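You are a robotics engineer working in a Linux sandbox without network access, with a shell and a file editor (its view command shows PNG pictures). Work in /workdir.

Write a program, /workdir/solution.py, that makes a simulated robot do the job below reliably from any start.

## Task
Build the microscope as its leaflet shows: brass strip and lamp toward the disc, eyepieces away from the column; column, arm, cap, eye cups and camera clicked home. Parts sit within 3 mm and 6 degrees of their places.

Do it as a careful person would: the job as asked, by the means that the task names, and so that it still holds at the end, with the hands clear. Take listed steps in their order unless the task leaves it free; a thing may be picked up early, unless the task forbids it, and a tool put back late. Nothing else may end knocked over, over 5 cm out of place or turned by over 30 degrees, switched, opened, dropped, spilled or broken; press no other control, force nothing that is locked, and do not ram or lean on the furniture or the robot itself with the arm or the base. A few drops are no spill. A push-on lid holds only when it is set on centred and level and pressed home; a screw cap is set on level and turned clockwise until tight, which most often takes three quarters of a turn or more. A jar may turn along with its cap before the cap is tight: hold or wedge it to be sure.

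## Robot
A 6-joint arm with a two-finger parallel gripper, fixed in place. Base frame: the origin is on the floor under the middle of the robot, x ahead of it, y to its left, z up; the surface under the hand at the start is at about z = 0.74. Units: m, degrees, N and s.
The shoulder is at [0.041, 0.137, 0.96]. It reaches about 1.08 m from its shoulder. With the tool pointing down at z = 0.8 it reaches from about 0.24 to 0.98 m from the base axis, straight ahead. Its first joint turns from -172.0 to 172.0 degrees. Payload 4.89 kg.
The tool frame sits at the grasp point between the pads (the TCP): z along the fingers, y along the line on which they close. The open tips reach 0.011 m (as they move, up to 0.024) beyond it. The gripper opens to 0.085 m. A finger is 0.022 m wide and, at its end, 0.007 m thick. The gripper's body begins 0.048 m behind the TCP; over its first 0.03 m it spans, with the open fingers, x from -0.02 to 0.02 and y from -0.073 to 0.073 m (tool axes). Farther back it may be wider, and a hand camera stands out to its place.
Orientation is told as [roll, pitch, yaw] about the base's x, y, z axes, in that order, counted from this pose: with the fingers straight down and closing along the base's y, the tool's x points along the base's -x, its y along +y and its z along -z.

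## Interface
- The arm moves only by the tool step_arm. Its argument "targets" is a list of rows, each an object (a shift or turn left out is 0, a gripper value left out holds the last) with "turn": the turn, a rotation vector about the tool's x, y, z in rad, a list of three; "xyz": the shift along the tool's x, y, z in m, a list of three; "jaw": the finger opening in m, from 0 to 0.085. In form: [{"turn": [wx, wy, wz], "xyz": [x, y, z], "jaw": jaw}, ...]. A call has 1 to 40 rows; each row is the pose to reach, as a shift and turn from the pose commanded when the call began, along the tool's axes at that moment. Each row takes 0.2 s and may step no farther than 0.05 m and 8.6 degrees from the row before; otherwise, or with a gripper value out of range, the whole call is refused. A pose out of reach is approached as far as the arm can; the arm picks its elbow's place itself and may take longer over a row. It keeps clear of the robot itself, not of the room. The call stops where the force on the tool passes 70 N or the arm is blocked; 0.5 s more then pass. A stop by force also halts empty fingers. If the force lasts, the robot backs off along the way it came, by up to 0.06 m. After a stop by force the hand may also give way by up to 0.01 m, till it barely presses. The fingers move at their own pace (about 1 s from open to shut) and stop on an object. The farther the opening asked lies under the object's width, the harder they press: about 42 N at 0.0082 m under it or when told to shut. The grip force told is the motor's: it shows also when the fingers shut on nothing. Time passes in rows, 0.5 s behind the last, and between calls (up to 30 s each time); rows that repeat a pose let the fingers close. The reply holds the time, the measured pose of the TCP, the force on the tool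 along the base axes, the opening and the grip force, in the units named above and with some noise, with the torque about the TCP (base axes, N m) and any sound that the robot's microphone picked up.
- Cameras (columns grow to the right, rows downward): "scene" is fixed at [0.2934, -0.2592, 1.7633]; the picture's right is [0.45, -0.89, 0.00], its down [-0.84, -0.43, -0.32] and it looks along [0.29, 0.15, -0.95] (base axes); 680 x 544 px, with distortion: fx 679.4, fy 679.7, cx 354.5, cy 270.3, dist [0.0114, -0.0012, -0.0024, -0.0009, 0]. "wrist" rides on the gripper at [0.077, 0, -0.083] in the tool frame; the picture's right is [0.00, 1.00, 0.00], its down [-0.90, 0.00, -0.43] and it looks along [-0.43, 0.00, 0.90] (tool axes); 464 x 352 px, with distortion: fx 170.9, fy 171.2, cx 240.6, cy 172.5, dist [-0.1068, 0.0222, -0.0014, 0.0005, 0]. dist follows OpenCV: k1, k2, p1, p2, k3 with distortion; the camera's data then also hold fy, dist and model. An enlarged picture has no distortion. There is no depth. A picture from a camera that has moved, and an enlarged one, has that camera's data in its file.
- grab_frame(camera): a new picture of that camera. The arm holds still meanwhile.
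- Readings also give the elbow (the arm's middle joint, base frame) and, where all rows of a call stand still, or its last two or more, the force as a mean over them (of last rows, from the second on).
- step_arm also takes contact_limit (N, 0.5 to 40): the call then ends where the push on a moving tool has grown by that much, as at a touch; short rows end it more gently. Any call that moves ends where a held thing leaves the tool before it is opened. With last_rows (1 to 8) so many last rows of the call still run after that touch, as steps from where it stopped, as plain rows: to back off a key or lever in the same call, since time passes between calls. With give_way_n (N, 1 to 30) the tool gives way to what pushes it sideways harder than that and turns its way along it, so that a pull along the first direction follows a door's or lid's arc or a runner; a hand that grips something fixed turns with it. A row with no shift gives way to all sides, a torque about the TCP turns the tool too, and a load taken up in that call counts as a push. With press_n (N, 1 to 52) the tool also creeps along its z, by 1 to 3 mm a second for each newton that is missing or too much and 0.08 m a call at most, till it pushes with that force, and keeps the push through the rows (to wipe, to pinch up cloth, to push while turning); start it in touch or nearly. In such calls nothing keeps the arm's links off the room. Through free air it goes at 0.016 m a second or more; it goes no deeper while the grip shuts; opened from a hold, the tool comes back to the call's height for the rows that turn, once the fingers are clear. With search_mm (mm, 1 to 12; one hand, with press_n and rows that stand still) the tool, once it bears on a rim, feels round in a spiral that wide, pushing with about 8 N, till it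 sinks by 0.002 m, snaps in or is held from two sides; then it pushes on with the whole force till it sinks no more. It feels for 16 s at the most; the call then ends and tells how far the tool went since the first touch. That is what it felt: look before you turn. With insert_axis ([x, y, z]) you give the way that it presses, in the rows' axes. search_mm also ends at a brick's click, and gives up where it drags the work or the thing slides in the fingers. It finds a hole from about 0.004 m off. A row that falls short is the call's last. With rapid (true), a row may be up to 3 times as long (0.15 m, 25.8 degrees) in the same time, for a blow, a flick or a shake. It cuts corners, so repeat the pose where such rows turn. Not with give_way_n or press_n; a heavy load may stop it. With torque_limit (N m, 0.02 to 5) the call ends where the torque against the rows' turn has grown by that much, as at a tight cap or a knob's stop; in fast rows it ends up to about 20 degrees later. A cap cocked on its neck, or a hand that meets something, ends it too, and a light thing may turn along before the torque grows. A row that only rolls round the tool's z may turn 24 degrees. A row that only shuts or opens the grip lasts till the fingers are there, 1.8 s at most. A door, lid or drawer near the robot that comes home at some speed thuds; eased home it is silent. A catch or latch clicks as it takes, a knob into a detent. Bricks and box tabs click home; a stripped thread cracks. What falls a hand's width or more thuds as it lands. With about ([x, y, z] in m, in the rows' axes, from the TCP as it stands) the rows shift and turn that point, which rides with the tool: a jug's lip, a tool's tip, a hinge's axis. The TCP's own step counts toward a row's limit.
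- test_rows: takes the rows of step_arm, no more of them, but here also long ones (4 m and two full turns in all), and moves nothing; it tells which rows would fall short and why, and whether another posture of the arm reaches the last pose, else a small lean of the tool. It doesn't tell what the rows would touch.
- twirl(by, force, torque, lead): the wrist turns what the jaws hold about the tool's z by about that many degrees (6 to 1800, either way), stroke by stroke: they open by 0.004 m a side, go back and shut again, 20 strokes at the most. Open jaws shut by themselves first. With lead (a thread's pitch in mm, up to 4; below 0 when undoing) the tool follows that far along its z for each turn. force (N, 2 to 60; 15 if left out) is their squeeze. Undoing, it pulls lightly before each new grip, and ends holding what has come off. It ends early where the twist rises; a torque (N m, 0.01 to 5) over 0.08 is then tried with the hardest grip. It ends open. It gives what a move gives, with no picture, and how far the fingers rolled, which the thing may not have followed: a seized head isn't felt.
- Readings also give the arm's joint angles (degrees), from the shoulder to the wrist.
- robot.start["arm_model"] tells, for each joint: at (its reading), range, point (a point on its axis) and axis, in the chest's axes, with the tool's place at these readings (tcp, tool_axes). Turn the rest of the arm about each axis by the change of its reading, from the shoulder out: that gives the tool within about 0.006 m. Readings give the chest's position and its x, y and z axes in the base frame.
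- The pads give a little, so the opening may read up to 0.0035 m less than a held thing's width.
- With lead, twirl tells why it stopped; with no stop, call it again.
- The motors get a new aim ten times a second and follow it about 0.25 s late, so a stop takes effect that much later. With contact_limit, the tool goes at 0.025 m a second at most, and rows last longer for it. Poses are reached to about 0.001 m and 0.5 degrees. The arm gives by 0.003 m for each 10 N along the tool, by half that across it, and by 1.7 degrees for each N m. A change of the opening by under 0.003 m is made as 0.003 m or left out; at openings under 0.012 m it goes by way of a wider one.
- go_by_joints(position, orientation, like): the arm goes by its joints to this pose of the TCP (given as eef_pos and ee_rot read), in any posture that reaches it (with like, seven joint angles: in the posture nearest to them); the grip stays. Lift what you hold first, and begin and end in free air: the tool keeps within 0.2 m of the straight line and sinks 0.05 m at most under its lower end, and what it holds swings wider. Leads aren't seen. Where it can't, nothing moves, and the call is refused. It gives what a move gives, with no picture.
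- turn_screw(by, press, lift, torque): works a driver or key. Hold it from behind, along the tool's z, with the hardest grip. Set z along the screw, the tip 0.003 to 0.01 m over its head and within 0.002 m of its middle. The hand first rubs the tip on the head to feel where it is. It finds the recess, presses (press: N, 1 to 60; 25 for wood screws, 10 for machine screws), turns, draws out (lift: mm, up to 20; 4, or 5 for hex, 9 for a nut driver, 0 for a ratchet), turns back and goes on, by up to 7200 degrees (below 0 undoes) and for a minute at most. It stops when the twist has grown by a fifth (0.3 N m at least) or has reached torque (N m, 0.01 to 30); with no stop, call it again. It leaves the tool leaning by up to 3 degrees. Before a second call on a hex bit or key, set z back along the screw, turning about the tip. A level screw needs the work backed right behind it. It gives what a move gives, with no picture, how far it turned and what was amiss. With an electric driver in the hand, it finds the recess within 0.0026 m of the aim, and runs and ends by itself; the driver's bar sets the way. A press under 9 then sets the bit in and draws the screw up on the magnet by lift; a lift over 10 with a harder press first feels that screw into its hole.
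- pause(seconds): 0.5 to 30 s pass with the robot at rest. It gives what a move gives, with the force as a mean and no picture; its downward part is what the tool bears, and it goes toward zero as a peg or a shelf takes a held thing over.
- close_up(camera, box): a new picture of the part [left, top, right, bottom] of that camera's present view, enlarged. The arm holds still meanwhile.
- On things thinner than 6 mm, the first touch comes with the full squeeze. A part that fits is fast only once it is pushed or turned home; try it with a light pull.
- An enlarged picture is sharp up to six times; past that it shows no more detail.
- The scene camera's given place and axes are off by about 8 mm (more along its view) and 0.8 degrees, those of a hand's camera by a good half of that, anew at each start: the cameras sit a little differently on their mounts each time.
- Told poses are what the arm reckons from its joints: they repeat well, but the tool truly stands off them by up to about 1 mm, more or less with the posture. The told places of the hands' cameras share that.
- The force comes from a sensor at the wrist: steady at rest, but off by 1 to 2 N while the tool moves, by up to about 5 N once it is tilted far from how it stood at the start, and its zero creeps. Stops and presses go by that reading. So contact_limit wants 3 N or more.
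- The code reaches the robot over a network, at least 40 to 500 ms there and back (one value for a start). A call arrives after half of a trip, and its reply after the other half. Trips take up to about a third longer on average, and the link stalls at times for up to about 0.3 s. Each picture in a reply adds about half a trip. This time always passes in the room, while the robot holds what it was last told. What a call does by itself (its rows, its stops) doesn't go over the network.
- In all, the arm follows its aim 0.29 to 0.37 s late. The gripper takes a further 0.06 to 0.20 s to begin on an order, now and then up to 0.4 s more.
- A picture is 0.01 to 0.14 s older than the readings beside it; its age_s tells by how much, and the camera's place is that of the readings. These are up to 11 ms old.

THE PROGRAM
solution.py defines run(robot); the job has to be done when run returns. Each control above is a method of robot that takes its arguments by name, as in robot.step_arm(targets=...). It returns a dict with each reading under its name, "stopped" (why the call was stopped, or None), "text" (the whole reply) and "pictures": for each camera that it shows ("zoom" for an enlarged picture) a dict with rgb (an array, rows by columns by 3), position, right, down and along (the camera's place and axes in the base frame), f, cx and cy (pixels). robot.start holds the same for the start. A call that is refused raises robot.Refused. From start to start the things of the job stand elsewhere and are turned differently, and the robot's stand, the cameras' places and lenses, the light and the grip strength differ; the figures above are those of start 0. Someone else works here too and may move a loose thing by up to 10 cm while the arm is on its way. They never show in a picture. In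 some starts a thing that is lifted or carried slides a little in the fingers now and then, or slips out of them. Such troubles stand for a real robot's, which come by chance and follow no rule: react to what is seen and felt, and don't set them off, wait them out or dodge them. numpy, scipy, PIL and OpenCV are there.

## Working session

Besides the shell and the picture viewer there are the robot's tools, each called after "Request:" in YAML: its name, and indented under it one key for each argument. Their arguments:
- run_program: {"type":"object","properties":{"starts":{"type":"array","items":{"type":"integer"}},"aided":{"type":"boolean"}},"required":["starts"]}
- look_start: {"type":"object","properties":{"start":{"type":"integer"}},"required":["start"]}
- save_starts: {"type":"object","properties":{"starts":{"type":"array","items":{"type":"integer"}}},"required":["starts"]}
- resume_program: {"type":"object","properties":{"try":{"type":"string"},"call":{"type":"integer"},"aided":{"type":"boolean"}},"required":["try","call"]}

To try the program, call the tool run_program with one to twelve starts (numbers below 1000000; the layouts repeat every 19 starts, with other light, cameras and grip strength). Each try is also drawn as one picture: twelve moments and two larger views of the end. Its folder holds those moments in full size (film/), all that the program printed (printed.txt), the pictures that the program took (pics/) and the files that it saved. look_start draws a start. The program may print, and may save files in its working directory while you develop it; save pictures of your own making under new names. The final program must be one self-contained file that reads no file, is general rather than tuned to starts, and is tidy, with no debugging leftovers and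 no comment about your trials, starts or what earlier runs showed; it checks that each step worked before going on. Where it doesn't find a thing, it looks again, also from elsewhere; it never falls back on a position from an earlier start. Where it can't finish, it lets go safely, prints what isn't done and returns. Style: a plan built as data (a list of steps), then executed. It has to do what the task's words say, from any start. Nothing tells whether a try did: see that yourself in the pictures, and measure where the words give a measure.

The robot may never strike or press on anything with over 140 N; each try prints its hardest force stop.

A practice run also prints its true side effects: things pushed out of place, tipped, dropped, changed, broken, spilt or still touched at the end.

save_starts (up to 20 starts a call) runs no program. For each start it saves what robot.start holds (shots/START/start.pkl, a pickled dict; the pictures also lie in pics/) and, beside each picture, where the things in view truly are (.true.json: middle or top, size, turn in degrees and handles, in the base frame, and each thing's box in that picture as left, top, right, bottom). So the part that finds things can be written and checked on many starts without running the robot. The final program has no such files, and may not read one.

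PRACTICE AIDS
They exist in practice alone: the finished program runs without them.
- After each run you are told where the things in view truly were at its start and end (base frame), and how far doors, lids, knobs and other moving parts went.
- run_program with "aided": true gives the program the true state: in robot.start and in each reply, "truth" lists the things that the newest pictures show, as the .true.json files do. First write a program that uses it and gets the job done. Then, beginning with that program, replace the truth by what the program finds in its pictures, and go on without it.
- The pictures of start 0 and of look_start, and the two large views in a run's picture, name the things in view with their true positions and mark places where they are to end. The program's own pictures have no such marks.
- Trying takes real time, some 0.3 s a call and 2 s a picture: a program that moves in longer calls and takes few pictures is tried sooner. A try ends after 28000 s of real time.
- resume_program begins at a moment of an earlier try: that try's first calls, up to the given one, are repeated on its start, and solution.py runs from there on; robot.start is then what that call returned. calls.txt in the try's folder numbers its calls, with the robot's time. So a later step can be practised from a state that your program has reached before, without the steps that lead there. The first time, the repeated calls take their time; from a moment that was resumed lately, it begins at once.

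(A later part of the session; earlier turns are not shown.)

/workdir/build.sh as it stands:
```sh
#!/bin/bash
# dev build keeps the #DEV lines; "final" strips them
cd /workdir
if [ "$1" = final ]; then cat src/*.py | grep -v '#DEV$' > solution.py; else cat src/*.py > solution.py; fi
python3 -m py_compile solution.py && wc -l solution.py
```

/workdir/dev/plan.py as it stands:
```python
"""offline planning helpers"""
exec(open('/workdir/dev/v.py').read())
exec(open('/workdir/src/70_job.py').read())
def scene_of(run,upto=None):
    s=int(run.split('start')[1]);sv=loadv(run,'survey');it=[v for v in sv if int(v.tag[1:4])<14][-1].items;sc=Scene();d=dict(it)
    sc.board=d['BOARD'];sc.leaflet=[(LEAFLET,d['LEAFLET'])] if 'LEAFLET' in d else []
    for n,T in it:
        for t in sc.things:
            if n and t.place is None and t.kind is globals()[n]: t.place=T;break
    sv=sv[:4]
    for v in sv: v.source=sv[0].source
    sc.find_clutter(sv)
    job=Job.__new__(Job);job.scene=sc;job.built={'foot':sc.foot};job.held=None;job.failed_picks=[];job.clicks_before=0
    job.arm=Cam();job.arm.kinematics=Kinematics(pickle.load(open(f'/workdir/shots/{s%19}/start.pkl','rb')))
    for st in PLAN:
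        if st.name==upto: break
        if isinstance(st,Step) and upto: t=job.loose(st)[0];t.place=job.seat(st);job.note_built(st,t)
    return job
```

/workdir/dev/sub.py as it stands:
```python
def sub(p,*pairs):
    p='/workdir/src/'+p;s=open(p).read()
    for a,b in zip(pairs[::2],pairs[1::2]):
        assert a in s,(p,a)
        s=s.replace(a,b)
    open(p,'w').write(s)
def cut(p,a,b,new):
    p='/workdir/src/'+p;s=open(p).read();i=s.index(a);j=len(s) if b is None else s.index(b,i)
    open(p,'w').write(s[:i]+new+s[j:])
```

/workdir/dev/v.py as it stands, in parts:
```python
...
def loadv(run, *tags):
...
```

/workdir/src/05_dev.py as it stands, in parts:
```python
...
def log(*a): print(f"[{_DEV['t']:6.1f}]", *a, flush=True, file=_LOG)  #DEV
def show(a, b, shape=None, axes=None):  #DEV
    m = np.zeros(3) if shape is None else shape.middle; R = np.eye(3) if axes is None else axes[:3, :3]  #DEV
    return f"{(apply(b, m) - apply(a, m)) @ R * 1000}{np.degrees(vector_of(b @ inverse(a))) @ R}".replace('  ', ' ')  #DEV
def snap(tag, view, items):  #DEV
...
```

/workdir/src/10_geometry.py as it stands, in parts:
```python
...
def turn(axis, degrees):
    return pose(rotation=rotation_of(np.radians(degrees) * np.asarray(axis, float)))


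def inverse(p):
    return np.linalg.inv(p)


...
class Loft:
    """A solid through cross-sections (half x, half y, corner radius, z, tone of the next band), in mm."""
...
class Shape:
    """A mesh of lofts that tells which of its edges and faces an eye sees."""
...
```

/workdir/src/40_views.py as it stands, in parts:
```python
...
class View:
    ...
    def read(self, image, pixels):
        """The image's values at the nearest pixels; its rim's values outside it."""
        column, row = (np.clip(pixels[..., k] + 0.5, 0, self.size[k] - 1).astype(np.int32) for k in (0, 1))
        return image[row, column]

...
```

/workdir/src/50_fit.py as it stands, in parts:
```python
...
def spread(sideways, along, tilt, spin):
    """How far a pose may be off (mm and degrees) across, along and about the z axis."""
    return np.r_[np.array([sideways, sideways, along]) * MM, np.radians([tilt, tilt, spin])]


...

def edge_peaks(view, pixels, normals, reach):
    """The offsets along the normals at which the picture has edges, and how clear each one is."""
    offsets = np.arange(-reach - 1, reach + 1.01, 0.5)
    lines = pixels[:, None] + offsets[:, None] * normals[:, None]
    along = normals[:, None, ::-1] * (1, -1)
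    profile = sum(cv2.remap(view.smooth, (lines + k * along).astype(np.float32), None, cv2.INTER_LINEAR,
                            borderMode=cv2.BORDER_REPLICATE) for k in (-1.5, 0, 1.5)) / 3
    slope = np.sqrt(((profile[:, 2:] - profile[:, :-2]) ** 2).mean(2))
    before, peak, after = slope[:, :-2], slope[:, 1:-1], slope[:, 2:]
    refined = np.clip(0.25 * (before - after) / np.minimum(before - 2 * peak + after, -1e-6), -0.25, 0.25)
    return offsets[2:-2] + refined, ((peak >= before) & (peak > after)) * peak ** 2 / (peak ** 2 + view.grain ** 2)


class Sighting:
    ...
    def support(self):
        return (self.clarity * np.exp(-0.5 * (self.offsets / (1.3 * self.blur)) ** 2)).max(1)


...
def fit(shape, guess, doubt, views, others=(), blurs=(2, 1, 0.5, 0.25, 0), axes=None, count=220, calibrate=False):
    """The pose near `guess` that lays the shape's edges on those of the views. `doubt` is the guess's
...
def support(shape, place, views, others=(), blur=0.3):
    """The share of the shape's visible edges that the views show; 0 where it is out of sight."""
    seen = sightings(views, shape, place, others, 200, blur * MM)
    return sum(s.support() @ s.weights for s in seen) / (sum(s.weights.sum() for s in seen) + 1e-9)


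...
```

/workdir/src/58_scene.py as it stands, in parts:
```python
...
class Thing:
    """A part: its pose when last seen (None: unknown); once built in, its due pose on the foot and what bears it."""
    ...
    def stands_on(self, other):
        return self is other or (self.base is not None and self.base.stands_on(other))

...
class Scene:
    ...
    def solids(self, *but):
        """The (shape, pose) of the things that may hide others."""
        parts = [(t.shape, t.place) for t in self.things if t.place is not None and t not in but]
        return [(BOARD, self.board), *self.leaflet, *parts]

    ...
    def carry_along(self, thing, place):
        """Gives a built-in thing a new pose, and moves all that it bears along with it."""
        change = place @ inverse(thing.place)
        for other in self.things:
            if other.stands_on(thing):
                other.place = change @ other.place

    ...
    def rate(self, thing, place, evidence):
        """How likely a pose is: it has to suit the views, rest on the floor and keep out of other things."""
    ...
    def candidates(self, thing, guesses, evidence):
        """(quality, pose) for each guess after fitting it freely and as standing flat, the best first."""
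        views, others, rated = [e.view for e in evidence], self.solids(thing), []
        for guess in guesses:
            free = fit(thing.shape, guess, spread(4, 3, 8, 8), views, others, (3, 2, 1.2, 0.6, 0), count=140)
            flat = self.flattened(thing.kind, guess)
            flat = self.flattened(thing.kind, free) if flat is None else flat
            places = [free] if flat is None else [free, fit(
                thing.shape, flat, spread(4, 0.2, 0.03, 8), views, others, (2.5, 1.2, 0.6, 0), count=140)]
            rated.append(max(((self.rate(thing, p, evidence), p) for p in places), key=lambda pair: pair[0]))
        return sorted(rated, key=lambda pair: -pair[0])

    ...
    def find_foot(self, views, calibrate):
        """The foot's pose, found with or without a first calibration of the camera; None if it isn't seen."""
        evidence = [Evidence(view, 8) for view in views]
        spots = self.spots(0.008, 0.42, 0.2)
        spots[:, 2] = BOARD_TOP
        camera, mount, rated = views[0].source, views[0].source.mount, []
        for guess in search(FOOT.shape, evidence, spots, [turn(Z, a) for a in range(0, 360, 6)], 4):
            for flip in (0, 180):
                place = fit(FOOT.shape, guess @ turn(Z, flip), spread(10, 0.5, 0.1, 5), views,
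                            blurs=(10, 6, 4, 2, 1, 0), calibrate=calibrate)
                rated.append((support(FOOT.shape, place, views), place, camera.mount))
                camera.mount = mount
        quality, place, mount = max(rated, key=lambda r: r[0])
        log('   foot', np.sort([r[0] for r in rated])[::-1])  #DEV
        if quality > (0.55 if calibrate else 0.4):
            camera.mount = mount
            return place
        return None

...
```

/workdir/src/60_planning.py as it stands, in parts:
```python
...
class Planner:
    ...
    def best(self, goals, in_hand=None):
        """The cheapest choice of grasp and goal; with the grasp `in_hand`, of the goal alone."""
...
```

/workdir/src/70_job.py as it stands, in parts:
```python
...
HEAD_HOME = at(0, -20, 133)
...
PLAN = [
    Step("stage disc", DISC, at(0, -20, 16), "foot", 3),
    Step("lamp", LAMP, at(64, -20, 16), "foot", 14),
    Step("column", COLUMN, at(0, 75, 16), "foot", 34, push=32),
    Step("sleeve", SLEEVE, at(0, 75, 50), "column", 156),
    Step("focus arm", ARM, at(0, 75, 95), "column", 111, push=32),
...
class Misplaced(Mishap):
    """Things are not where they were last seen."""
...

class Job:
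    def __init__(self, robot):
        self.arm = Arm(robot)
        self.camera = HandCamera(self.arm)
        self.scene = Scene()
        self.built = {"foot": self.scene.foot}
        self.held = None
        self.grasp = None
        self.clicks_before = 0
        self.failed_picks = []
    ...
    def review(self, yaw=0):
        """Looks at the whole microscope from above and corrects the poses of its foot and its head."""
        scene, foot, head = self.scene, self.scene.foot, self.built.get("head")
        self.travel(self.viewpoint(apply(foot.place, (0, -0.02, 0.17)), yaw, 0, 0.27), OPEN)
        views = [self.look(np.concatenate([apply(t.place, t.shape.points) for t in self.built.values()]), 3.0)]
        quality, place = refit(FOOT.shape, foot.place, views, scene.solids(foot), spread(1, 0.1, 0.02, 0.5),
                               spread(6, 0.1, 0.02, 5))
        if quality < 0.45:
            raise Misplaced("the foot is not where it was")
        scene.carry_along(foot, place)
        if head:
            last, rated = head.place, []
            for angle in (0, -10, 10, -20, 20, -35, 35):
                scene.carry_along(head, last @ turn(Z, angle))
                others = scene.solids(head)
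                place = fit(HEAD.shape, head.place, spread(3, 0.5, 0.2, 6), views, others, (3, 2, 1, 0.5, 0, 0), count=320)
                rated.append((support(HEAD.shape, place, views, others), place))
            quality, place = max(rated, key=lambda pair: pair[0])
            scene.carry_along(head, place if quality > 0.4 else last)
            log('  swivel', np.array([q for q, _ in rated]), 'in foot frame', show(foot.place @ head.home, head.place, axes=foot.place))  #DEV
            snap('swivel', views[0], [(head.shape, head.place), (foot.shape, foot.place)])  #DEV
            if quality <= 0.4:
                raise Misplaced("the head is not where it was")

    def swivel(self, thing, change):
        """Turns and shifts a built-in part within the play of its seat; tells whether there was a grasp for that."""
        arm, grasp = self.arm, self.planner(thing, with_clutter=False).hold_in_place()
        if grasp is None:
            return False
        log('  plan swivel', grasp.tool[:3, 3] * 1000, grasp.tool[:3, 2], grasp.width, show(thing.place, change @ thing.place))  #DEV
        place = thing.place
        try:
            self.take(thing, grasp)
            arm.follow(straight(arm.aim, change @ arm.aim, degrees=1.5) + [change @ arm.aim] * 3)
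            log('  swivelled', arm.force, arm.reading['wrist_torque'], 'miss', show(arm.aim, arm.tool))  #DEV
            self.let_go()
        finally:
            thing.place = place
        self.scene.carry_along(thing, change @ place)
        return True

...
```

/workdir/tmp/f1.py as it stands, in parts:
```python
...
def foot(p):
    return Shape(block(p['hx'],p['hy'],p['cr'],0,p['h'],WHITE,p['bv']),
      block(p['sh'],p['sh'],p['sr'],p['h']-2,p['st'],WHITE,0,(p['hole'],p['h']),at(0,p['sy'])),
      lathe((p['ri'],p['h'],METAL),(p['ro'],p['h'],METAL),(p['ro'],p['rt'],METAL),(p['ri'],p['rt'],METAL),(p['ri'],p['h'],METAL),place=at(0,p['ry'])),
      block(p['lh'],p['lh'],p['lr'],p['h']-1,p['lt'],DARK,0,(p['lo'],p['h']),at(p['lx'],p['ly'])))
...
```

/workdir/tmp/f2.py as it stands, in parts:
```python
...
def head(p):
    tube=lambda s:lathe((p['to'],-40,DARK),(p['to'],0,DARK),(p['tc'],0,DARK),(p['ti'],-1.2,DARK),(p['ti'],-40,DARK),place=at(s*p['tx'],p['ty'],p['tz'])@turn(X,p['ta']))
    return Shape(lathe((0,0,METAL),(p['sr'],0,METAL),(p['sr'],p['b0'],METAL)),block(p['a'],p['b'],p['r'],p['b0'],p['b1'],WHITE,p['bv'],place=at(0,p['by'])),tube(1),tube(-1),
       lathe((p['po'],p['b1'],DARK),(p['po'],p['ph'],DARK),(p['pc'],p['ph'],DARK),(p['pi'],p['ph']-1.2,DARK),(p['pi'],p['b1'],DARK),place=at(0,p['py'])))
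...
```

Request:
resume_program:
  try: "017_start19"
  call: 343

```text
start 19: the program ran to its end; ended at 690 s after 17 calls; force stops 0; side effects: none; picture: runs/019_start19/film.png
truly, at the start (base frame, m): microscope foot middle [0.556, -0.13, 0.773], turned -90.0 degrees; black stage disc middle [0.461, 0.205, 0.753], turned -90.0 degrees; spot lamp middle [0.697, 0.286, 0.775], turned -33.0 degrees; black spacer sleeve middle [0.555, 0.229, 0.77], turned 3.0 degrees; zoom body middle [0.66, -0.276, 0.783], turned -42.0 degrees; binocular head middle [0.492, -0.295, 0.788], turned -90.0 degrees; eyepiece middle [0.577, -0.348, 0.769], turned 47.0 degrees; eyepiece middle [0.631, -0.46, 0.769], turned -90.0 degrees; silver camera adapter middle [0.47, -0.374, 0.768], turned -99.0 degrees; square column middle [0.631, 0.14, 0.843], turned -90.0 degrees; focus arm middle [0.544, 0.04, 0.769], turned -90.0 degrees; column cap middle [0.475, 0.137, 0.756], turned -78.0 degrees; grey eye cup middle [0.659, -0.363, 0.755], turned 109.0 degrees; grey eye cup middle [0.562, -0.437, 0.755], turned 63.0 degrees; blue camera middle [0.456, -0.465, 0.768], turned -90.0 degrees; green work board middle [0.536, -0.13, 0.757], turned -90.0 degrees
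truly, at the end (base frame, m): microscope foot middle [0.557, -0.13, 0.773], turned -90.0 degrees; black stage disc middle [0.537, -0.13, 0.769], turned -106.0 degrees; zoom body middle [0.537, -0.129, 0.861], turned -44.0 degrees; binocular head middle [0.532, -0.129, 0.921], turned -90.0 degrees; eyepiece middle [0.511, -0.098, 0.955], turned 63.0 degrees; eyepiece middle [0.511, -0.16, 0.955], turned -91.0 degrees; silver camera adapter middle [0.549, -0.129, 0.951], turned -40.0 degrees; square column middle [0.632, -0.13, 0.859], turned -90.0 degrees; focus arm middle [0.579, -0.129, 0.864], turned -91.0 degrees; column cap middle [0.632, -0.13, 0.954], turned -90.0 degrees; grey eye cup middle [0.499, -0.098, 0.976], turned 123.0 degrees; grey eye cup middle [0.498, -0.16, 0.976], turned 69.0 degrees; blue camera middle [0.549, -0.129, 0.986], turned -1.0 degrees; green work board middle [0.536, -0.13, 0.757], turned -90.0 degrees; microscope leaflet middle [0.844, -0.218, 0.873], turned -99.0 degrees
Not done: stage disc, lamp, column, sleeve, focus arm, column cap, zoom body, head, left eyepiece, right eyepiece, left eye cup, right eye cup, head in line, camera adapter, camera
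```

```bash
cd /workdir && cut -c1-220 runs/019_start19/log.txt; ls runs/019_start19
```

```text
[   0.0] STEP head still in line 1
[ 658.4]   travel top 1.092 miss [ 0.39 0.37 -0.14][ 0.  0. -0.1]
[ 658.4]     refit near 0.79 [ 1.12 -0.39 0.02][-0.  -0.  -0.03] far 0.79 [ 1.13 -0.39 0.01][-0.  -0.  -0.04]
[ 658.4]   swivel [0.48 0.48 0.33 0.11 0.14 0.23 0.17] in foot frame [-1.6 -0.1 -0.18][ 0.02 -0.11 -1.04]
[ 658.4]   off 2.38
[ 658.4]   plan swivel [45.06 -0.   32.08] [-0.79  0.   -0.62] 0.056 [ 0.1 -1.6 0. ][ 0.  -0.  1.04]
[ 667.9]   travel top 1.092 miss [ 0.2  0.02 -0.31][ 0.08 -0.04 0.09]
[ 667.9]     refit near 0.71 [0.04 1.95 0.53][-0.13 -0.18 -1. ] far 0.72 [0.13 1.97 0.48][-0.26 -0.31 -1.16]
[ 673.1]     refit near 0.61 [-0.73 0.01 0.05][-0.07 -0.  1.57] far 0.62 [-0.76 -0.42 -0.25][-0.62 -0.02 1.74]
[ 675.8]   shut width 55.6 of 56.0 force 44.6 [3.4 0.2 2.1] miss [ 0.13 -0.37 -0.04][-0.3 -0.09 -0.02]
[ 677.5]   swivelled [0.1 0.4 2.4] [-0.02, 0.17, 0.3] miss [-0.06 0.15 0.06][-0.29 -0.04 0.01]
[ 686.5]   travel top 1.092 miss [-0.22 -0.95 -0.06][ 0.1 -0.1 0. ]
[ 686.5]     refit near 0.79 [ 0.08 -0.2  0.02][-0.  -0.  -0.02] far 0.79 [ 0.08 -0.2  0.02][-0.  -0.  -0.02]
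[ 686.5]   swivel [0.49 0.5  0.4  0.16 0.14 0.19 0.25] in foot frame [-0.85 -0.42 -0.24][ 0.03 -0.06 -0.36]
[ 686.5]   off 1.24
calls.txt
film
film.png
log.txt
pics
printed.txt
solution.py
v001_swivel.png
v002_sight_binocular_head.png
v003_sight_binocular_head.png
v004_swivel.png
views.pkl
```

View /workdir/runs/019_start19/v004_swivel.png

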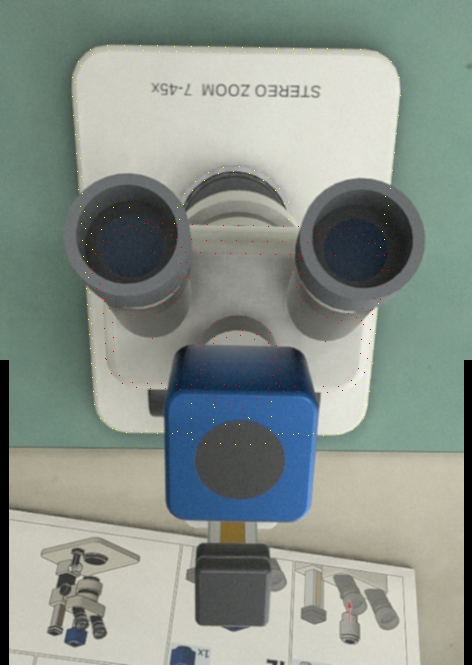

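```bash
cd /workdir && cat > tmp/e1.py <<'EOF'
exec(open('dev/sub.py').read())
cut('70_job.py', "        if head:\n            last, rated", "    def swivel(self", '''        if head:
            top = [t for t in self.built.values() if t.stands_on(head)]
            shape, others = joined(top, head.home), scene.solids(*top)
            places = [fit(shape, head.place @ turn(Z, angle), spread(3, 0.5, 0.2, 6), views, others,
                          (3, 2, 1, 0.5, 0, 0), count=320) for angle in (0, -10, 10, -20, 20, -35, 35)]
            quality, place = best_of((support(shape, place, views, others), place) for place in places)
            log('  swivel', np.array([quality]), 'in foot frame', show(foot.place @ head.home, place, axes=foot.place))  #DEV
            snap('swivel', views[0], [(head.shape, place), (foot.shape, foot.place), (shape, place)])  #DEV
            if quality < 0.4:
                raise Misplaced("the head is not where it was")
            scene.carry_along(head, place)

''')
sub('70_job.py', "class Job:\n", '''def joined(things, home):
    """One shape of some built-in parts at their due poses, in the frame of a pose on the foot."""
    return Shape(*(Loft(loft.rings, inverse(home) @ thing.home @ loft.place, loft.is_round)
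                   for thing in things for loft in thing.shape.lofts))


class Job:
''')
sub('50_fit.py', "def edge_peaks(", '''def best_of(rated):
    """Of some tuples that begin with a quality, the best."""
    return max(rated, key=lambda entry: entry[0])


def edge_peaks(''')
sub('58_scene.py', "rated.append(max(((self.rate(thing, p, evidence), p) for p in places), key=lambda pair: pair[0]))", "rated.append(best_of((self.rate(thing, p, evidence), p) for p in places))",
 "max(rated, key=lambda r: r[0])", "best_of(rated)", "max(rated, key=lambda pair: pair[0])", "best_of(rated)")
EOF
python3 tmp/e1.py; ./build.sh
cat > tmp/g1.py <<'EOF'
exec(open('/workdir/dev/plan.py').read())
import time
for run in ['017_start19','017_start21','019_start19','015_start1','015_start5','015_start14','015_start9']:
    for v in loadv(run,'swivel'):
        d=dict(v.items);F=d['FOOT'];H=d['HEAD']
        n=int(v.tag[1:4]);names=[x.tag for x in loadv(run,'done') if int(x.tag[1:4])<n]
        cam=any(t.endswith('done_camera') for t in names) or run.startswith('019')
        steps=[s for s in PLAN if isinstance(s,Step)][:14 if cam else 12]
        T=[Thing(s.kind,F@s.home,s.home) for s in steps]
        top=T[7:];others=[(t.shape,t.place) for t in T[:7]]
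        t0=time.time();shape=joined(top,HEAD_HOME)
        places=[fit(shape,F@HEAD_HOME@turn(Z,a),spread(3,.5,.2,6),[v],others,(3,2,1,.5,0,0),count=320) for a in (0,-10,10,-20,20,-35,35)]
        q=[support(shape,p,[v],others) for p in places];p=places[int(np.argmax(q))]
        print(run,cam,np.array(q),show(F@HEAD_HOME,p,axes=F),'was',show(F@HEAD_HOME,H,axes=F),round(time.time()-t0,1))
EOF
python3 tmp/g1.py
```

```text
2106 solution.py
017_start19 False [0.64 0.63 0.32 0.16 0.2  0.21 0.25] [-1.61 0.17 0.59][ 0.41 -0.12 -0.98] was [-1.51 -0.01 0.83][ 0.02 -0.05 -0.91] 0.4
017_start19 True [0.59 0.59 0.38 0.15 0.18 0.16 0.18] [-1.65 -0.07 0.81][ 0.23 0.02 -1.08] was [-1.42 0.03 0.45][ 0.07 -0.07 -0.98] 0.5
017_start21 False [0.68 0.68 0.69 0.14 0.14 0.23 0.21] [0.69 0.45 0.94][ 0.38 -0.05 -0.56] was [0.73 0.28 1.16][-0.02 -0.01 -0.42] 0.4
017_start21 True [0.62 0.62 0.62 0.18 0.15 0.15 0.19] [0.55 0.32 0.99][ 0.28 -0.08 -0.2 ] was [0.63 0.35 0.84][ 0.01 -0.06 -0.39] 0.4
019_start19 True [0.62 0.62 0.36 0.17 0.17 0.15 0.15] [-1.81 -0.35 0.33][ 0.24 -0.01 -1.13] was [-1.6 -0.1 -0.18][ 0.02 -0.11 -1.04] 0.4
019_start19 True [0.6  0.6  0.33 0.15 0.17 0.12 0.16] [-1.17 -0.69 0.35][ 0.24 -0.01 -0.46] was [-0.85 -0.42 -0.24][ 0.03 -0.06 -0.36] 0.4
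015_start1 False [0.61 0.42 0.6  0.16 0.22 0.19 0.3 ] [-0.74 0.18 0.18][ 0.33 -0.09 2.29] was [-0.76 0.13 0.27][ 0.02 -0.04 2.26] 0.3
015_start1 True [0.62 0.33 0.62 0.16 0.2  0.23 0.17] [-0.88 -0.04 0.06][0.2 0.01 2.25] was [-0.68 -0.  0.23][ 0.06 -0.03 2.42] 0.5
015_start5 False [0.73 0.73 0.73 0.18 0.27 0.19 0.18] [1.29 0.45 0.55][ 0.46 -0.08 1.72] was [1.3 0.26 0.29][ 0.13 -0.05 1.8 ] 0.5
015_start5 True [0.73 0.37 0.72 0.17 0.23 0.23 0.19] [1.22 0.08 0.47][0.1 0.09 1.56] was [1.36 0.38 0.18][ 0.22 -0.11 1.85] 0.5
015_start14 False [0.7  0.35 0.7  0.2  0.34 0.23 0.18] [1.39 0.35 0.31][ 0.3 -0.11 2.6 ] was [1.48 0.25 0.52][0.02 0.  2.58] 0.5
015_start14 True [0.68 0.34 0.68 0.11 0.26 0.16 0.17] [1.47 0.06 0.51][0.18 0.01 2.47] was [1.58 0.26 0.27][0.  0.01 2.7 ] 0.5
015_start9 False [0.68 0.68 0.37 0.19 0.29 0.2  0.19] [-1.23 0.48 0.01][ 0.26 -0.18 -0.61] was [-1.14 0.53 -0.1 ][ 0.04 -0.04 -0.69] 0.4
015_start9 True [0.68 0.68 0.34 0.16 0.21 0.19 0.17] [-1.22 0.24 0.24][ 0.19 -0.1 -0.66] was [-1.11 0.36 0.19][ 0.04 -0.  -0.72] 0.3
```

```bash
cd /workdir && cat > tmp/e1.py <<'EOF'
exec(open('dev/sub.py').read())
sub('70_job.py', "for angle in (0, -10, 10, -20, 20, -35, 35)]", "for angle in range(-40, 41, 8)]",
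'''            if quality < 0.4:
                raise Misplaced("the head''', '''            if quality < 0.43:
                raise Misplaced("the head''')
EOF
python3 tmp/e1.py; ./build.sh
```

```text
2106 solution.py
```

Request:
run_program:
  starts: [22,23,27,29,30,34,35,36,37]

```text
start 22: the program ran to its end; ended at 769 s after 452 calls; force stops 0; side effects: none; picture: runs/020_start22/film.png
truly, at the start (base frame, m): microscope foot middle [0.556, -0.13, 0.773], turned -90.0 degrees; black stage disc middle [0.478, 0.219, 0.753], turned 50.0 degrees; spot lamp middle [0.663, 0.241, 0.783], turned -114.0 degrees; black spacer sleeve middle [0.373, 0.165, 0.767], turned -142.0 degrees; zoom body middle [0.412, -0.285, 0.783], turned 84.0 degrees; binocular head middle [0.492, -0.295, 0.788], turned -90.0 degrees; eyepiece middle [0.467, -0.392, 0.769], turned 119.0 degrees; eyepiece middle [0.59, -0.484, 0.769], turned -170.0 degrees; silver camera adapter middle [0.568, -0.331, 0.768], turned 174.0 degrees; square column middle [0.631, 0.14, 0.843], turned -90.0 degrees; focus arm middle [0.544, 0.04, 0.769], turned -90.0 degrees; column cap middle [0.456, 0.13, 0.756], turned -90.0 degrees; grey eye cup middle [0.65, -0.325, 0.755], turned 39.0 degrees; grey eye cup middle [0.546, -0.401, 0.755], turned 69.0 degrees; blue camera middle [0.456, -0.465, 0.768], turned -90.0 degrees; folded orange t-shirt middle [0.56, 0.486, 0.769], turned -89.0 degrees
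truly, at the end (base frame, m): microscope foot middle [0.557, -0.13, 0.773], turned -90.0 degrees; black stage disc middle [0.537, -0.13, 0.769], turned 4.0 degrees; spot lamp middle [0.536, -0.191, 0.799], turned -90.0 degrees; black spacer sleeve middle [0.631, -0.13, 0.82], turned 90.0 degrees; zoom body middle [0.537, -0.13, 0.861], turned 161.0 degrees; binocular head middle [0.533, -0.13, 0.921], turned -88.0 degrees; eyepiece middle [0.51, -0.1, 0.955], turned 133.0 degrees; eyepiece middle [0.512, -0.162, 0.955], turned -122.0 degrees; silver camera adapter middle [0.549, -0.13, 0.951], turned -142.0 degrees; square column middle [0.632, -0.13, 0.859], turned -90.0 degrees; focus arm middle [0.579, -0.13, 0.864], turned -90.0 degrees; column cap middle [0.632, -0.13, 0.954], turned -90.0 degrees; grey eye cup middle [0.5, -0.162, 0.976], turned 35.0 degrees; grey eye cup middle [0.498, -0.1, 0.976], turned 86.0 degrees; blue camera middle [0.549, -0.13, 0.986], turned 2.0 degrees; green work board middle [0.536, -0.13, 0.757], turned -90.0 degrees
zoom body: the zoom body slipped out of the fingers
left eyepiece: the eyepiece slipped out of the fingers
right eyepiece: the eyepiece slipped out of the fingers
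The microscope is built.

start 23: the program ran to its end; ended at 690 s after 375 calls; force stops 0; side effects: none; picture: runs/020_start23/film.png
truly, at the start (base frame, m): microscope foot middle [0.614, -0.035, 0.773], turned -91.0 degrees; black stage disc middle [0.524, 0.301, 0.753], turned -91.0 degrees; spot lamp middle [0.751, 0.367, 0.775], turned -163.0 degrees; black spacer sleeve middle [0.556, 0.383, 0.762], turned 156.0 degrees; zoom body middle [0.705, -0.169, 0.783], turned 4.0 degrees; binocular head middle [0.503, -0.208, 0.788], turned -125.0 degrees; eyepiece middle [0.674, -0.3, 0.769], turned 84.0 degrees; eyepiece middle [0.618, -0.248, 0.769], turned 9.0 degrees; silver camera adapter middle [0.655, -0.39, 0.768], turned -82.0 degrees; square column middle [0.693, 0.234, 0.843], turned -91.0 degrees; focus arm middle [0.604, 0.135, 0.769], turned -91.0 degrees; column cap middle [0.549, 0.218, 0.756], turned -39.0 degrees; grey eye cup middle [0.559, -0.311, 0.755], turned -109.0 degrees; grey eye cup middle [0.604, -0.375, 0.755], turned 89.0 degrees; blue camera middle [0.509, -0.368, 0.768], turned -91.0 degrees; green work board middle [0.594, -0.035, 0.757], turned -91.0 degrees
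truly, at the end (base frame, m): microscope foot middle [0.615, -0.035, 0.773], turned -91.0 degrees; black stage disc middle [0.595, -0.034, 0.769], turned -136.0 degrees; black spacer sleeve middle [0.69, -0.036, 0.82], turned 89.0 degrees; zoom body middle [0.595, -0.035, 0.861], turned 13.0 degrees; binocular head middle [0.591, -0.035, 0.921], turned -90.0 degrees; eyepiece middle [0.569, -0.003, 0.955], turned 103.0 degrees; eyepiece middle [0.569, -0.065, 0.955], turned 29.0 degrees; silver camera adapter middle [0.607, -0.035, 0.951], turned -37.0 degrees; square column middle [0.69, -0.036, 0.859], turned -91.0 degrees; focus arm middle [0.637, -0.035, 0.864], turned -91.0 degrees; column cap middle [0.69, -0.036, 0.954], turned 89.0 degrees; grey eye cup middle [0.557, -0.065, 0.976], turned -71.0 degrees; grey eye cup middle [0.557, -0.003, 0.976], turned 117.0 degrees; blue camera middle [0.607, -0.035, 0.986], turned 0.0 degrees; green work board middle [0.594, -0.035, 0.757], turned -91.0 degrees; microscope leaflet middle [0.901, -0.104, 0.873], turned -99.0 degrees
column cap: the column cap slipped out of the fingers
The microscope is built.

start 27: the program ran to its end; ended at 988 s after 538 calls; force stops 0; side effects: none; picture: runs/020_start27/film.png
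truly, at the start (base frame, m): microscope foot middle [0.656, -0.03, 0.773], turned -90.0 degrees; black stage disc middle [0.561, 0.305, 0.753], turned -90.0 degrees; spot lamp middle [0.774, 0.09, 0.783], turned 124.0 degrees; black spacer sleeve middle [0.63, 0.38, 0.762], turned -60.0 degrees; zoom body middle [0.775, -0.175, 0.783], turned 139.0 degrees; binocular head middle [0.612, -0.228, 0.788], turned -2.0 degrees; eyepiece middle [0.731, -0.29, 0.769], turned -90.0 degrees; eyepiece middle [0.731, -0.36, 0.769], turned -90.0 degrees; silver camera adapter middle [0.556, -0.29, 0.768], turned -90.0 degrees; square column middle [0.731, 0.24, 0.843], turned -90.0 degrees; focus arm middle [0.643, 0.14, 0.769], turned -90.0 degrees; column cap middle [0.556, 0.23, 0.756], turned -90.0 degrees; grey eye cup middle [0.676, -0.311, 0.755], turned 128.0 degrees; grey eye cup middle [0.657, -0.393, 0.755], turned -168.0 degrees; blue camera middle [0.556, -0.365, 0.768], turned -90.0 degrees; green work board middle [0.636, -0.03, 0.757], turned -90.0 degrees
truly, at the end (base frame, m): microscope foot middle [0.657, -0.03, 0.773], turned -90.0 degrees; black stage disc middle [0.637, -0.03, 0.769], turned -133.0 degrees; spot lamp middle [0.637, -0.091, 0.799], turned -88.0 degrees; black spacer sleeve middle [0.733, -0.03, 0.82], turned -90.0 degrees; zoom body middle [0.638, -0.031, 0.861], turned 145.0 degrees; binocular head middle [0.633, -0.03, 0.921], turned -90.0 degrees; eyepiece middle [0.611, 0.001, 0.955], turned -76.0 degrees; eyepiece middle [0.612, -0.061, 0.955], turned -14.0 degrees; silver camera adapter middle [0.649, -0.03, 0.951], turned -42.0 degrees; square column middle [0.732, -0.03, 0.859], turned -89.0 degrees; focus arm middle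 [0.68, -0.03, 0.864], turned -89.0 degrees; column cap middle [0.732, -0.03, 0.954], turned -89.0 degrees; grey eye cup middle [0.599, 0.001, 0.976], turned 153.0 degrees; grey eye cup middle [0.599, -0.061, 0.976], turned -121.0 degrees; blue camera middle [0.649, -0.03, 0.986], turned 0.0 degrees; green work board middle [0.636, -0.03, 0.757], turned -90.0 degrees
lamp: the lamp slipped out of the fingers
head: the binocular head is no longer where it was
head: the binocular head is not in the fingers as it should be
head: the binocular head is no longer where it was
head: the binocular head slipped out of the fingers
right eyepiece: the eyepiece slipped out of the fingers
The microscope is built.

start 29: the program ran to its end; ended at 650 s after 348 calls; force stops 0; side effects: none; picture: runs/020_start29/film.png
truly, at the start (base frame, m): microscope foot middle [0.65, -0.069, 0.773], turned -89.0 degrees; black stage disc middle [0.555, 0.252, 0.753], turned -175.0 degrees; spot lamp middle [0.76, 0.067, 0.783], turned 112.0 degrees; black spacer sleeve middle [0.637, 0.268, 0.77], turned -55.0 degrees; zoom body middle [0.775, -0.289, 0.783], turned -126.0 degrees; binocular head middle [0.536, -0.218, 0.788], turned 2.0 degrees; eyepiece middle [0.641, -0.277, 0.769], turned -179.0 degrees; eyepiece middle [0.75, -0.4, 0.769], turned 166.0 degrees; silver camera adapter middle [0.553, -0.33, 0.768], turned -89.0 degrees; square column middle [0.722, 0.202, 0.843], turned -89.0 degrees; focus arm middle [0.616, 0.082, 0.769], turned 102.0 degrees; column cap middle [0.549, 0.18, 0.756], turned 97.0 degrees; grey eye cup middle [0.656, -0.332, 0.755], turned 100.0 degrees; grey eye cup middle [0.634, -0.384, 0.755], turned -20.0 degrees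; blue camera middle [0.553, -0.405, 0.768], turned -89.0 degrees; address label middle [0.599, -0.55, 0.815], turned -90.0 degrees
truly, at the end (base frame, m): microscope foot middle [0.651, -0.069, 0.773], turned -89.0 degrees; black stage disc middle [0.63, -0.069, 0.769], turned 140.0 degrees; zoom body middle [0.631, -0.069, 0.861], turned -109.0 degrees; binocular head middle [0.627, -0.069, 0.921], turned -89.0 degrees; eyepiece middle [0.605, -0.038, 0.955], turned -162.0 degrees; eyepiece middle [0.606, -0.1, 0.955], turned -176.0 degrees; silver camera adapter middle [0.643, -0.068, 0.951], turned -45.0 degrees; square column middle [0.726, -0.068, 0.859], turned -89.0 degrees; focus arm middle [0.673, -0.068, 0.864], turned -90.0 degrees; column cap middle [0.726, -0.068, 0.954], turned 90.0 degrees; grey eye cup middle [0.594, -0.1, 0.976], turned 114.0 degrees; grey eye cup middle [0.592, -0.039, 0.976], turned 12.0 degrees; blue camera middle [0.643, -0.068, 0.986], turned 1.0 degrees; green work board middle [0.63, -0.069, 0.757], turned -89.0 degrees; microscope leaflet middle [0.933, -0.143, 0.873], turned -90.0 degrees
The microscope is built.

start 30: the program ran to its end; ended at 741 s after 368 calls; force stops 0; side effects: none; picture: runs/020_start30/film.png
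truly, at the start (base frame, m): microscope foot middle [0.656, -0.03, 0.773], turned -90.0 degrees; black stage disc middle [0.536, 0.306, 0.753], turned -150.0 degrees; spot lamp middle [0.789, 0.382, 0.775], turned -56.0 degrees; black spacer sleeve middle [0.698, 0.377, 0.762], turned -14.0 degrees; zoom body middle [0.772, -0.344, 0.783], turned 103.0 degrees; binocular head middle [0.538, -0.184, 0.788], turned -76.0 degrees; eyepiece middle [0.683, -0.246, 0.769], turned 100.0 degrees; eyepiece middle [0.707, -0.341, 0.769], turned -71.0 degrees; silver camera adapter middle [0.614, -0.233, 0.768], turned 89.0 degrees; square column middle [0.731, 0.24, 0.843], turned -90.0 degrees; focus arm middle [0.666, 0.137, 0.769], turned 75.0 degrees; column cap middle [0.539, 0.231, 0.756], turned 152.0 degrees; grey eye cup middle [0.552, -0.282, 0.755], turned 19.0 degrees; grey eye cup middle [0.651, -0.302, 0.755], turned -174.0 degrees; blue camera middle [0.556, -0.365, 0.768], turned -90.0 degrees; address label middle [0.599, -0.5, 0.815], turned -90.0 degrees
truly, at the end (base frame, m): microscope foot middle [0.656, -0.03, 0.773], turned -90.0 degrees; black stage disc middle [0.636, -0.03, 0.769], turned 164.0 degrees; spot lamp middle [0.636, -0.091, 0.799], turned -90.0 degrees; zoom body middle [0.636, -0.03, 0.861], turned 134.0 degrees; binocular head middle [0.632, -0.029, 0.921], turned -90.0 degrees; eyepiece middle [0.611, 0.002, 0.955], turned 112.0 degrees; eyepiece middle [0.61, -0.06, 0.955], turned -57.0 degrees; silver camera adapter middle [0.648, -0.029, 0.951], turned 118.0 degrees; square column middle [0.731, -0.03, 0.859], turned -90.0 degrees; focus arm middle [0.679, -0.03, 0.864], turned -90.0 degrees; column cap middle [0.731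, -0.03, 0.954], turned -180.0 degrees; grey eye cup middle [0.598, 0.002, 0.976], turned 59.0 degrees; grey eye cup middle [0.598, -0.06, 0.976], turned -168.0 degrees; blue camera middle [0.648, -0.029, 0.986], turned 0.0 degrees; green work board middle [0.636, -0.03, 0.757], turned -90.0 degrees; microscope leaflet middle [0.946, -0.107, 0.873], turned -82.0 degrees
sleeve: the sleeve did not go home
The microscope is built.

start 34: the program ran to its end; ended at 731 s after 357 calls; force stops 0; side effects: none; picture: runs/020_start34/film.png
truly, at the start (base frame, m): microscope foot middle [0.656, 0.02, 0.773], turned -90.0 degrees; black stage disc middle [0.561, 0.355, 0.753], turned -90.0 degrees; spot lamp middle [0.807, 0.28, 0.775], turned -21.0 degrees; black spacer sleeve middle [0.484, 0.414, 0.766], turned -66.0 degrees; zoom body middle [0.498, -0.173, 0.783], turned 78.0 degrees; binocular head middle [0.592, -0.145, 0.788], turned -90.0 degrees; eyepiece middle [0.601, -0.259, 0.769], turned -82.0 degrees; eyepiece middle [0.731, -0.31, 0.769], turned -90.0 degrees; silver camera adapter middle [0.698, -0.19, 0.768], turned 33.0 degrees; square column middle [0.731, 0.29, 0.843], turned -90.0 degrees; focus arm middle [0.643, 0.19, 0.769], turned -90.0 degrees; column cap middle [0.534, 0.268, 0.756], turned 118.0 degrees; grey eye cup middle [0.663, -0.333, 0.755], turned 137.0 degrees; grey eye cup middle [0.758, -0.184, 0.755], turned 17.0 degrees; blue camera middle [0.582, -0.335, 0.768], turned 46.0 degrees; address label middle [0.599, -0.45, 0.815], turned -90.0 degrees
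truly, at the end (base frame, m): microscope foot middle [0.657, 0.02, 0.773], turned -90.0 degrees; black stage disc middle [0.637, 0.02, 0.769], turned -148.0 degrees; spot lamp middle [0.637, -0.041, 0.799], turned -90.0 degrees; black spacer sleeve middle [0.732, 0.021, 0.82], turned 179.0 degrees; zoom body middle [0.637, 0.021, 0.861], turned 108.0 degrees; binocular head middle [0.633, 0.021, 0.921], turned -90.0 degrees; eyepiece middle [0.611, -0.009, 0.955], turned -56.0 degrees; eyepiece middle [0.612, 0.052, 0.955], turned -75.0 degrees; silver camera adapter middle [0.649, 0.021, 0.951], turned 63.0 degrees; square column middle [0.732, 0.02, 0.859], turned -91.0 degrees; focus arm middle [0.679, 0.021, 0.864], turned -91.0 degrees; column cap middle [0.732, 0.02, 0.954], turned 89.0 degrees; grey eye cup middle [0.599, -0.009, 0.976], turned 179.0 degrees; grey eye cup middle [0.6, 0.053, 0.976], turned 34.0 degrees; blue camera middle [0.649, 0.021, 0.986], turned 90.0 degrees; green work board middle [0.636, 0.02, 0.757], turned -90.0 degrees
The microscope is built.

start 35: the program ran to its end; ended at 567 s after 323 calls; force stops 0; side effects: none; picture: runs/020_start35/film.png
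truly, at the start (base frame, m): microscope foot middle [0.606, 0.02, 0.773], turned -90.0 degrees; black stage disc middle [0.496, 0.379, 0.753], turned -50.0 degrees; spot lamp middle [0.72, 0.306, 0.783], turned 106.0 degrees; black spacer sleeve middle [0.58, 0.331, 0.77], turned -4.0 degrees; zoom body middle [0.671, -0.13, 0.783], turned -90.0 degrees; binocular head middle [0.491, -0.155, 0.788], turned -173.0 degrees; eyepiece middle [0.604, -0.2, 0.769], turned -2.0 degrees; eyepiece middle [0.703, -0.309, 0.769], turned 103.0 degrees; silver camera adapter middle [0.656, -0.302, 0.768], turned 97.0 degrees; square column middle [0.681, 0.29, 0.843], turned -90.0 degrees; focus arm middle [0.548, 0.168, 0.769], turned -99.0 degrees; column cap middle [0.506, 0.28, 0.756], turned -90.0 degrees; grey eye cup middle [0.551, -0.244, 0.755], turned -98.0 degrees; grey eye cup middle [0.689, -0.193, 0.755], turned 47.0 degrees; blue camera middle [0.538, -0.309, 0.768], turned -61.0 degrees; address label middle [0.549, -0.45, 0.815], turned -90.0 degrees
truly, at the end (base frame, m): microscope foot middle [0.606, 0.02, 0.773], turned -90.0 degrees; black stage disc middle [0.563, 0.022, 0.772], turned -118.0 degrees; spot lamp middle [0.72, 0.306, 0.783], turned 106.0 degrees; black spacer sleeve middle [0.58, 0.331, 0.77], turned -4.0 degrees; zoom body middle [0.671, -0.13, 0.783], turned -90.0 degrees; binocular head middle [0.491, -0.155, 0.788], turned -173.0 degrees; eyepiece middle [0.604, -0.2, 0.769], turned -2.0 degrees; eyepiece middle [0.703, -0.309, 0.769], turned 103.0 degrees; silver camera adapter middle [0.656, -0.302, 0.768], turned 97.0 degrees; square column middle [0.681, 0.29, 0.843], turned -90.0 degrees; focus arm middle [0.548, 0.168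, 0.769], turned -99.0 degrees; column cap middle [0.506, 0.28, 0.756], turned -90.0 degrees; grey eye cup middle [0.551, -0.244, 0.755], turned -98.0 degrees; grey eye cup middle [0.689, -0.193, 0.755], turned 47.0 degrees; blue camera middle [0.538, -0.309, 0.768], turned -61.0 degrees; folded orange t-shirt middle [0.61, 0.636, 0.769], turned -89.0 degrees
stage disc: the stage disc slipped out of the fingers
stage disc: no stage disc is to be seen
stage disc: no stage disc is to be seen
stage disc: no stage disc is to be seen
stage disc: no stage disc is to be seen
stage disc: no stage disc is to be seen
stage disc: no stage disc is to be seen
stage disc: no stage disc is to be seen
Stopped: the stage disc could not be built in
Not done: stage disc, lamp, column, sleeve, focus arm, column cap, zoom body, head, left eyepiece, right eyepiece, left eye cup, right eye cup, head in line, camera adapter, camera, head still in line

start 36: the program ran to its end; ended at 727 s after 385 calls; force stops 0; side effects: none; picture: runs/020_start36/film.png
truly, at the start (base frame, m): microscope foot middle [0.556, -0.03, 0.773], turned -90.0 degrees; black stage disc middle [0.461, 0.305, 0.753], turned -90.0 degrees; spot lamp middle [0.637, 0.384, 0.775], turned 96.0 degrees; black spacer sleeve middle [0.374, 0.325, 0.768], turned -150.0 degrees; zoom body middle [0.671, -0.221, 0.783], turned 151.0 degrees; binocular head middle [0.492, -0.195, 0.788], turned -90.0 degrees; eyepiece middle [0.665, -0.311, 0.769], turned -25.0 degrees; eyepiece middle [0.631, -0.36, 0.769], turned -90.0 degrees; silver camera adapter middle [0.47, -0.28, 0.768], turned 116.0 degrees; square column middle [0.631, 0.24, 0.843], turned -90.0 degrees; focus arm middle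 [0.543, 0.14, 0.769], turned -90.0 degrees; column cap middle [0.432, 0.223, 0.756], turned 10.0 degrees; grey eye cup middle [0.55, -0.281, 0.755], turned 152.0 degrees; grey eye cup middle [0.589, -0.225, 0.755], turned 75.0 degrees; blue camera middle [0.462, -0.395, 0.768], turned 70.0 degrees; address label middle [0.499, -0.5, 0.815], turned -90.0 degrees
truly, at the end (base frame, m): microscope foot middle [0.557, -0.03, 0.773], turned -90.0 degrees; black stage disc middle [0.537, -0.03, 0.769], turned -135.0 degrees; spot lamp middle [0.537, -0.091, 0.799], turned -90.0 degrees; zoom body middle [0.537, -0.029, 0.861], turned 163.0 degrees; binocular head middle [0.533, -0.029, 0.921], turned -90.0 degrees; eyepiece middle [0.512, -0.059, 0.955], turned -11.0 degrees; eyepiece middle [0.512, 0.002, 0.955], turned -49.0 degrees; silver camera adapter middle [0.55, -0.029, 0.951], turned 158.0 degrees; square column middle [0.632, -0.03, 0.859], turned -91.0 degrees; focus arm middle [0.58, -0.029, 0.864], turned -91.0 degrees; column cap middle [0.632, -0.03, 0.954], turned -1.0 degrees; grey eye cup middle [0.499, -0.059, 0.976], turned 171.0 degrees; grey eye cup middle [0.5, 0.002, 0.976], turned 94.0 degrees; blue camera middle [0.55, -0.029, 0.986], turned 90.0 degrees; green work board middle [0.536, -0.03, 0.757], turned -90.0 degrees; microscope leaflet middle [0.847, -0.088, 0.873], turned -93.0 degrees
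head: the binocular head is no longer where it was
The microscope is built.

start 37: the program ran to its end; ended at 726 s after 408 calls; force stops 0; side effects: none; picture: runs/020_start37/film.png
truly, at the start (base frame, m): microscope foot middle [0.606, -0.03, 0.773], turned -90.0 degrees; black stage disc middle [0.511, 0.305, 0.753], turned -90.0 degrees; spot lamp middle [0.755, 0.382, 0.775], turned 114.0 degrees; black spacer sleeve middle [0.644, 0.383, 0.762], turned -55.0 degrees; zoom body middle [0.731, -0.179, 0.783], turned 76.0 degrees; binocular head middle [0.542, -0.195, 0.788], turned -90.0 degrees; eyepiece middle [0.71, -0.312, 0.769], turned 117.0 degrees; eyepiece middle [0.692, -0.386, 0.769], turned 112.0 degrees; silver camera adapter middle [0.533, -0.277, 0.768], turned 1.0 degrees; square column middle [0.681, 0.24, 0.843], turned -90.0 degrees; focus arm middle [0.575, 0.128, 0.769], turned -78.0 degrees; column cap middle [0.477, 0.239, 0.756], turned 85.0 degrees; grey eye cup middle [0.637, -0.217, 0.755], turned 152.0 degrees; grey eye cup middle [0.599, -0.283, 0.755], turned 48.0 degrees; blue camera middle [0.603, -0.345, 0.768], turned -107.0 degrees; green work board middle [0.586, -0.03, 0.757], turned -90.0 degrees
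truly, at the end (base frame, m): microscope foot middle [0.607, -0.03, 0.773], turned -90.0 degrees; black stage disc middle [0.587, -0.03, 0.769], turned -134.0 degrees; spot lamp middle [0.587, -0.091, 0.799], turned -90.0 degrees; zoom body middle [0.587, -0.03, 0.861], turned 89.0 degrees; binocular head middle [0.582, -0.03, 0.921], turned -90.0 degrees; eyepiece middle [0.561, -0.061, 0.955], turned 112.0 degrees; eyepiece middle [0.561, 0.001, 0.955], turned 139.0 degrees; silver camera adapter middle [0.598, -0.03, 0.951], turned 47.0 degrees; square column middle [0.682, -0.03, 0.859], turned -90.0 degrees; focus arm middle [0.629, -0.03, 0.864], turned -90.0 degrees; column cap middle [0.682, -0.03, 0.954], turned 90.0 degrees; grey eye cup middle [0.549, 0.001, 0.976], turned 157.0 degrees; grey eye cup middle [0.549, -0.061, 0.976], turned 74.0 degrees; blue camera middle [0.598, -0.03, 0.986], turned -90.0 degrees; green work board middle [0.586, -0.03, 0.757], turned -90.0 degrees; microscope leaflet middle [0.893, -0.127, 0.873], turned -90.0 degrees
sleeve: the sleeve is no longer where it was
head: the binocular head slipped out of the fingers
The microscope is built.
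```

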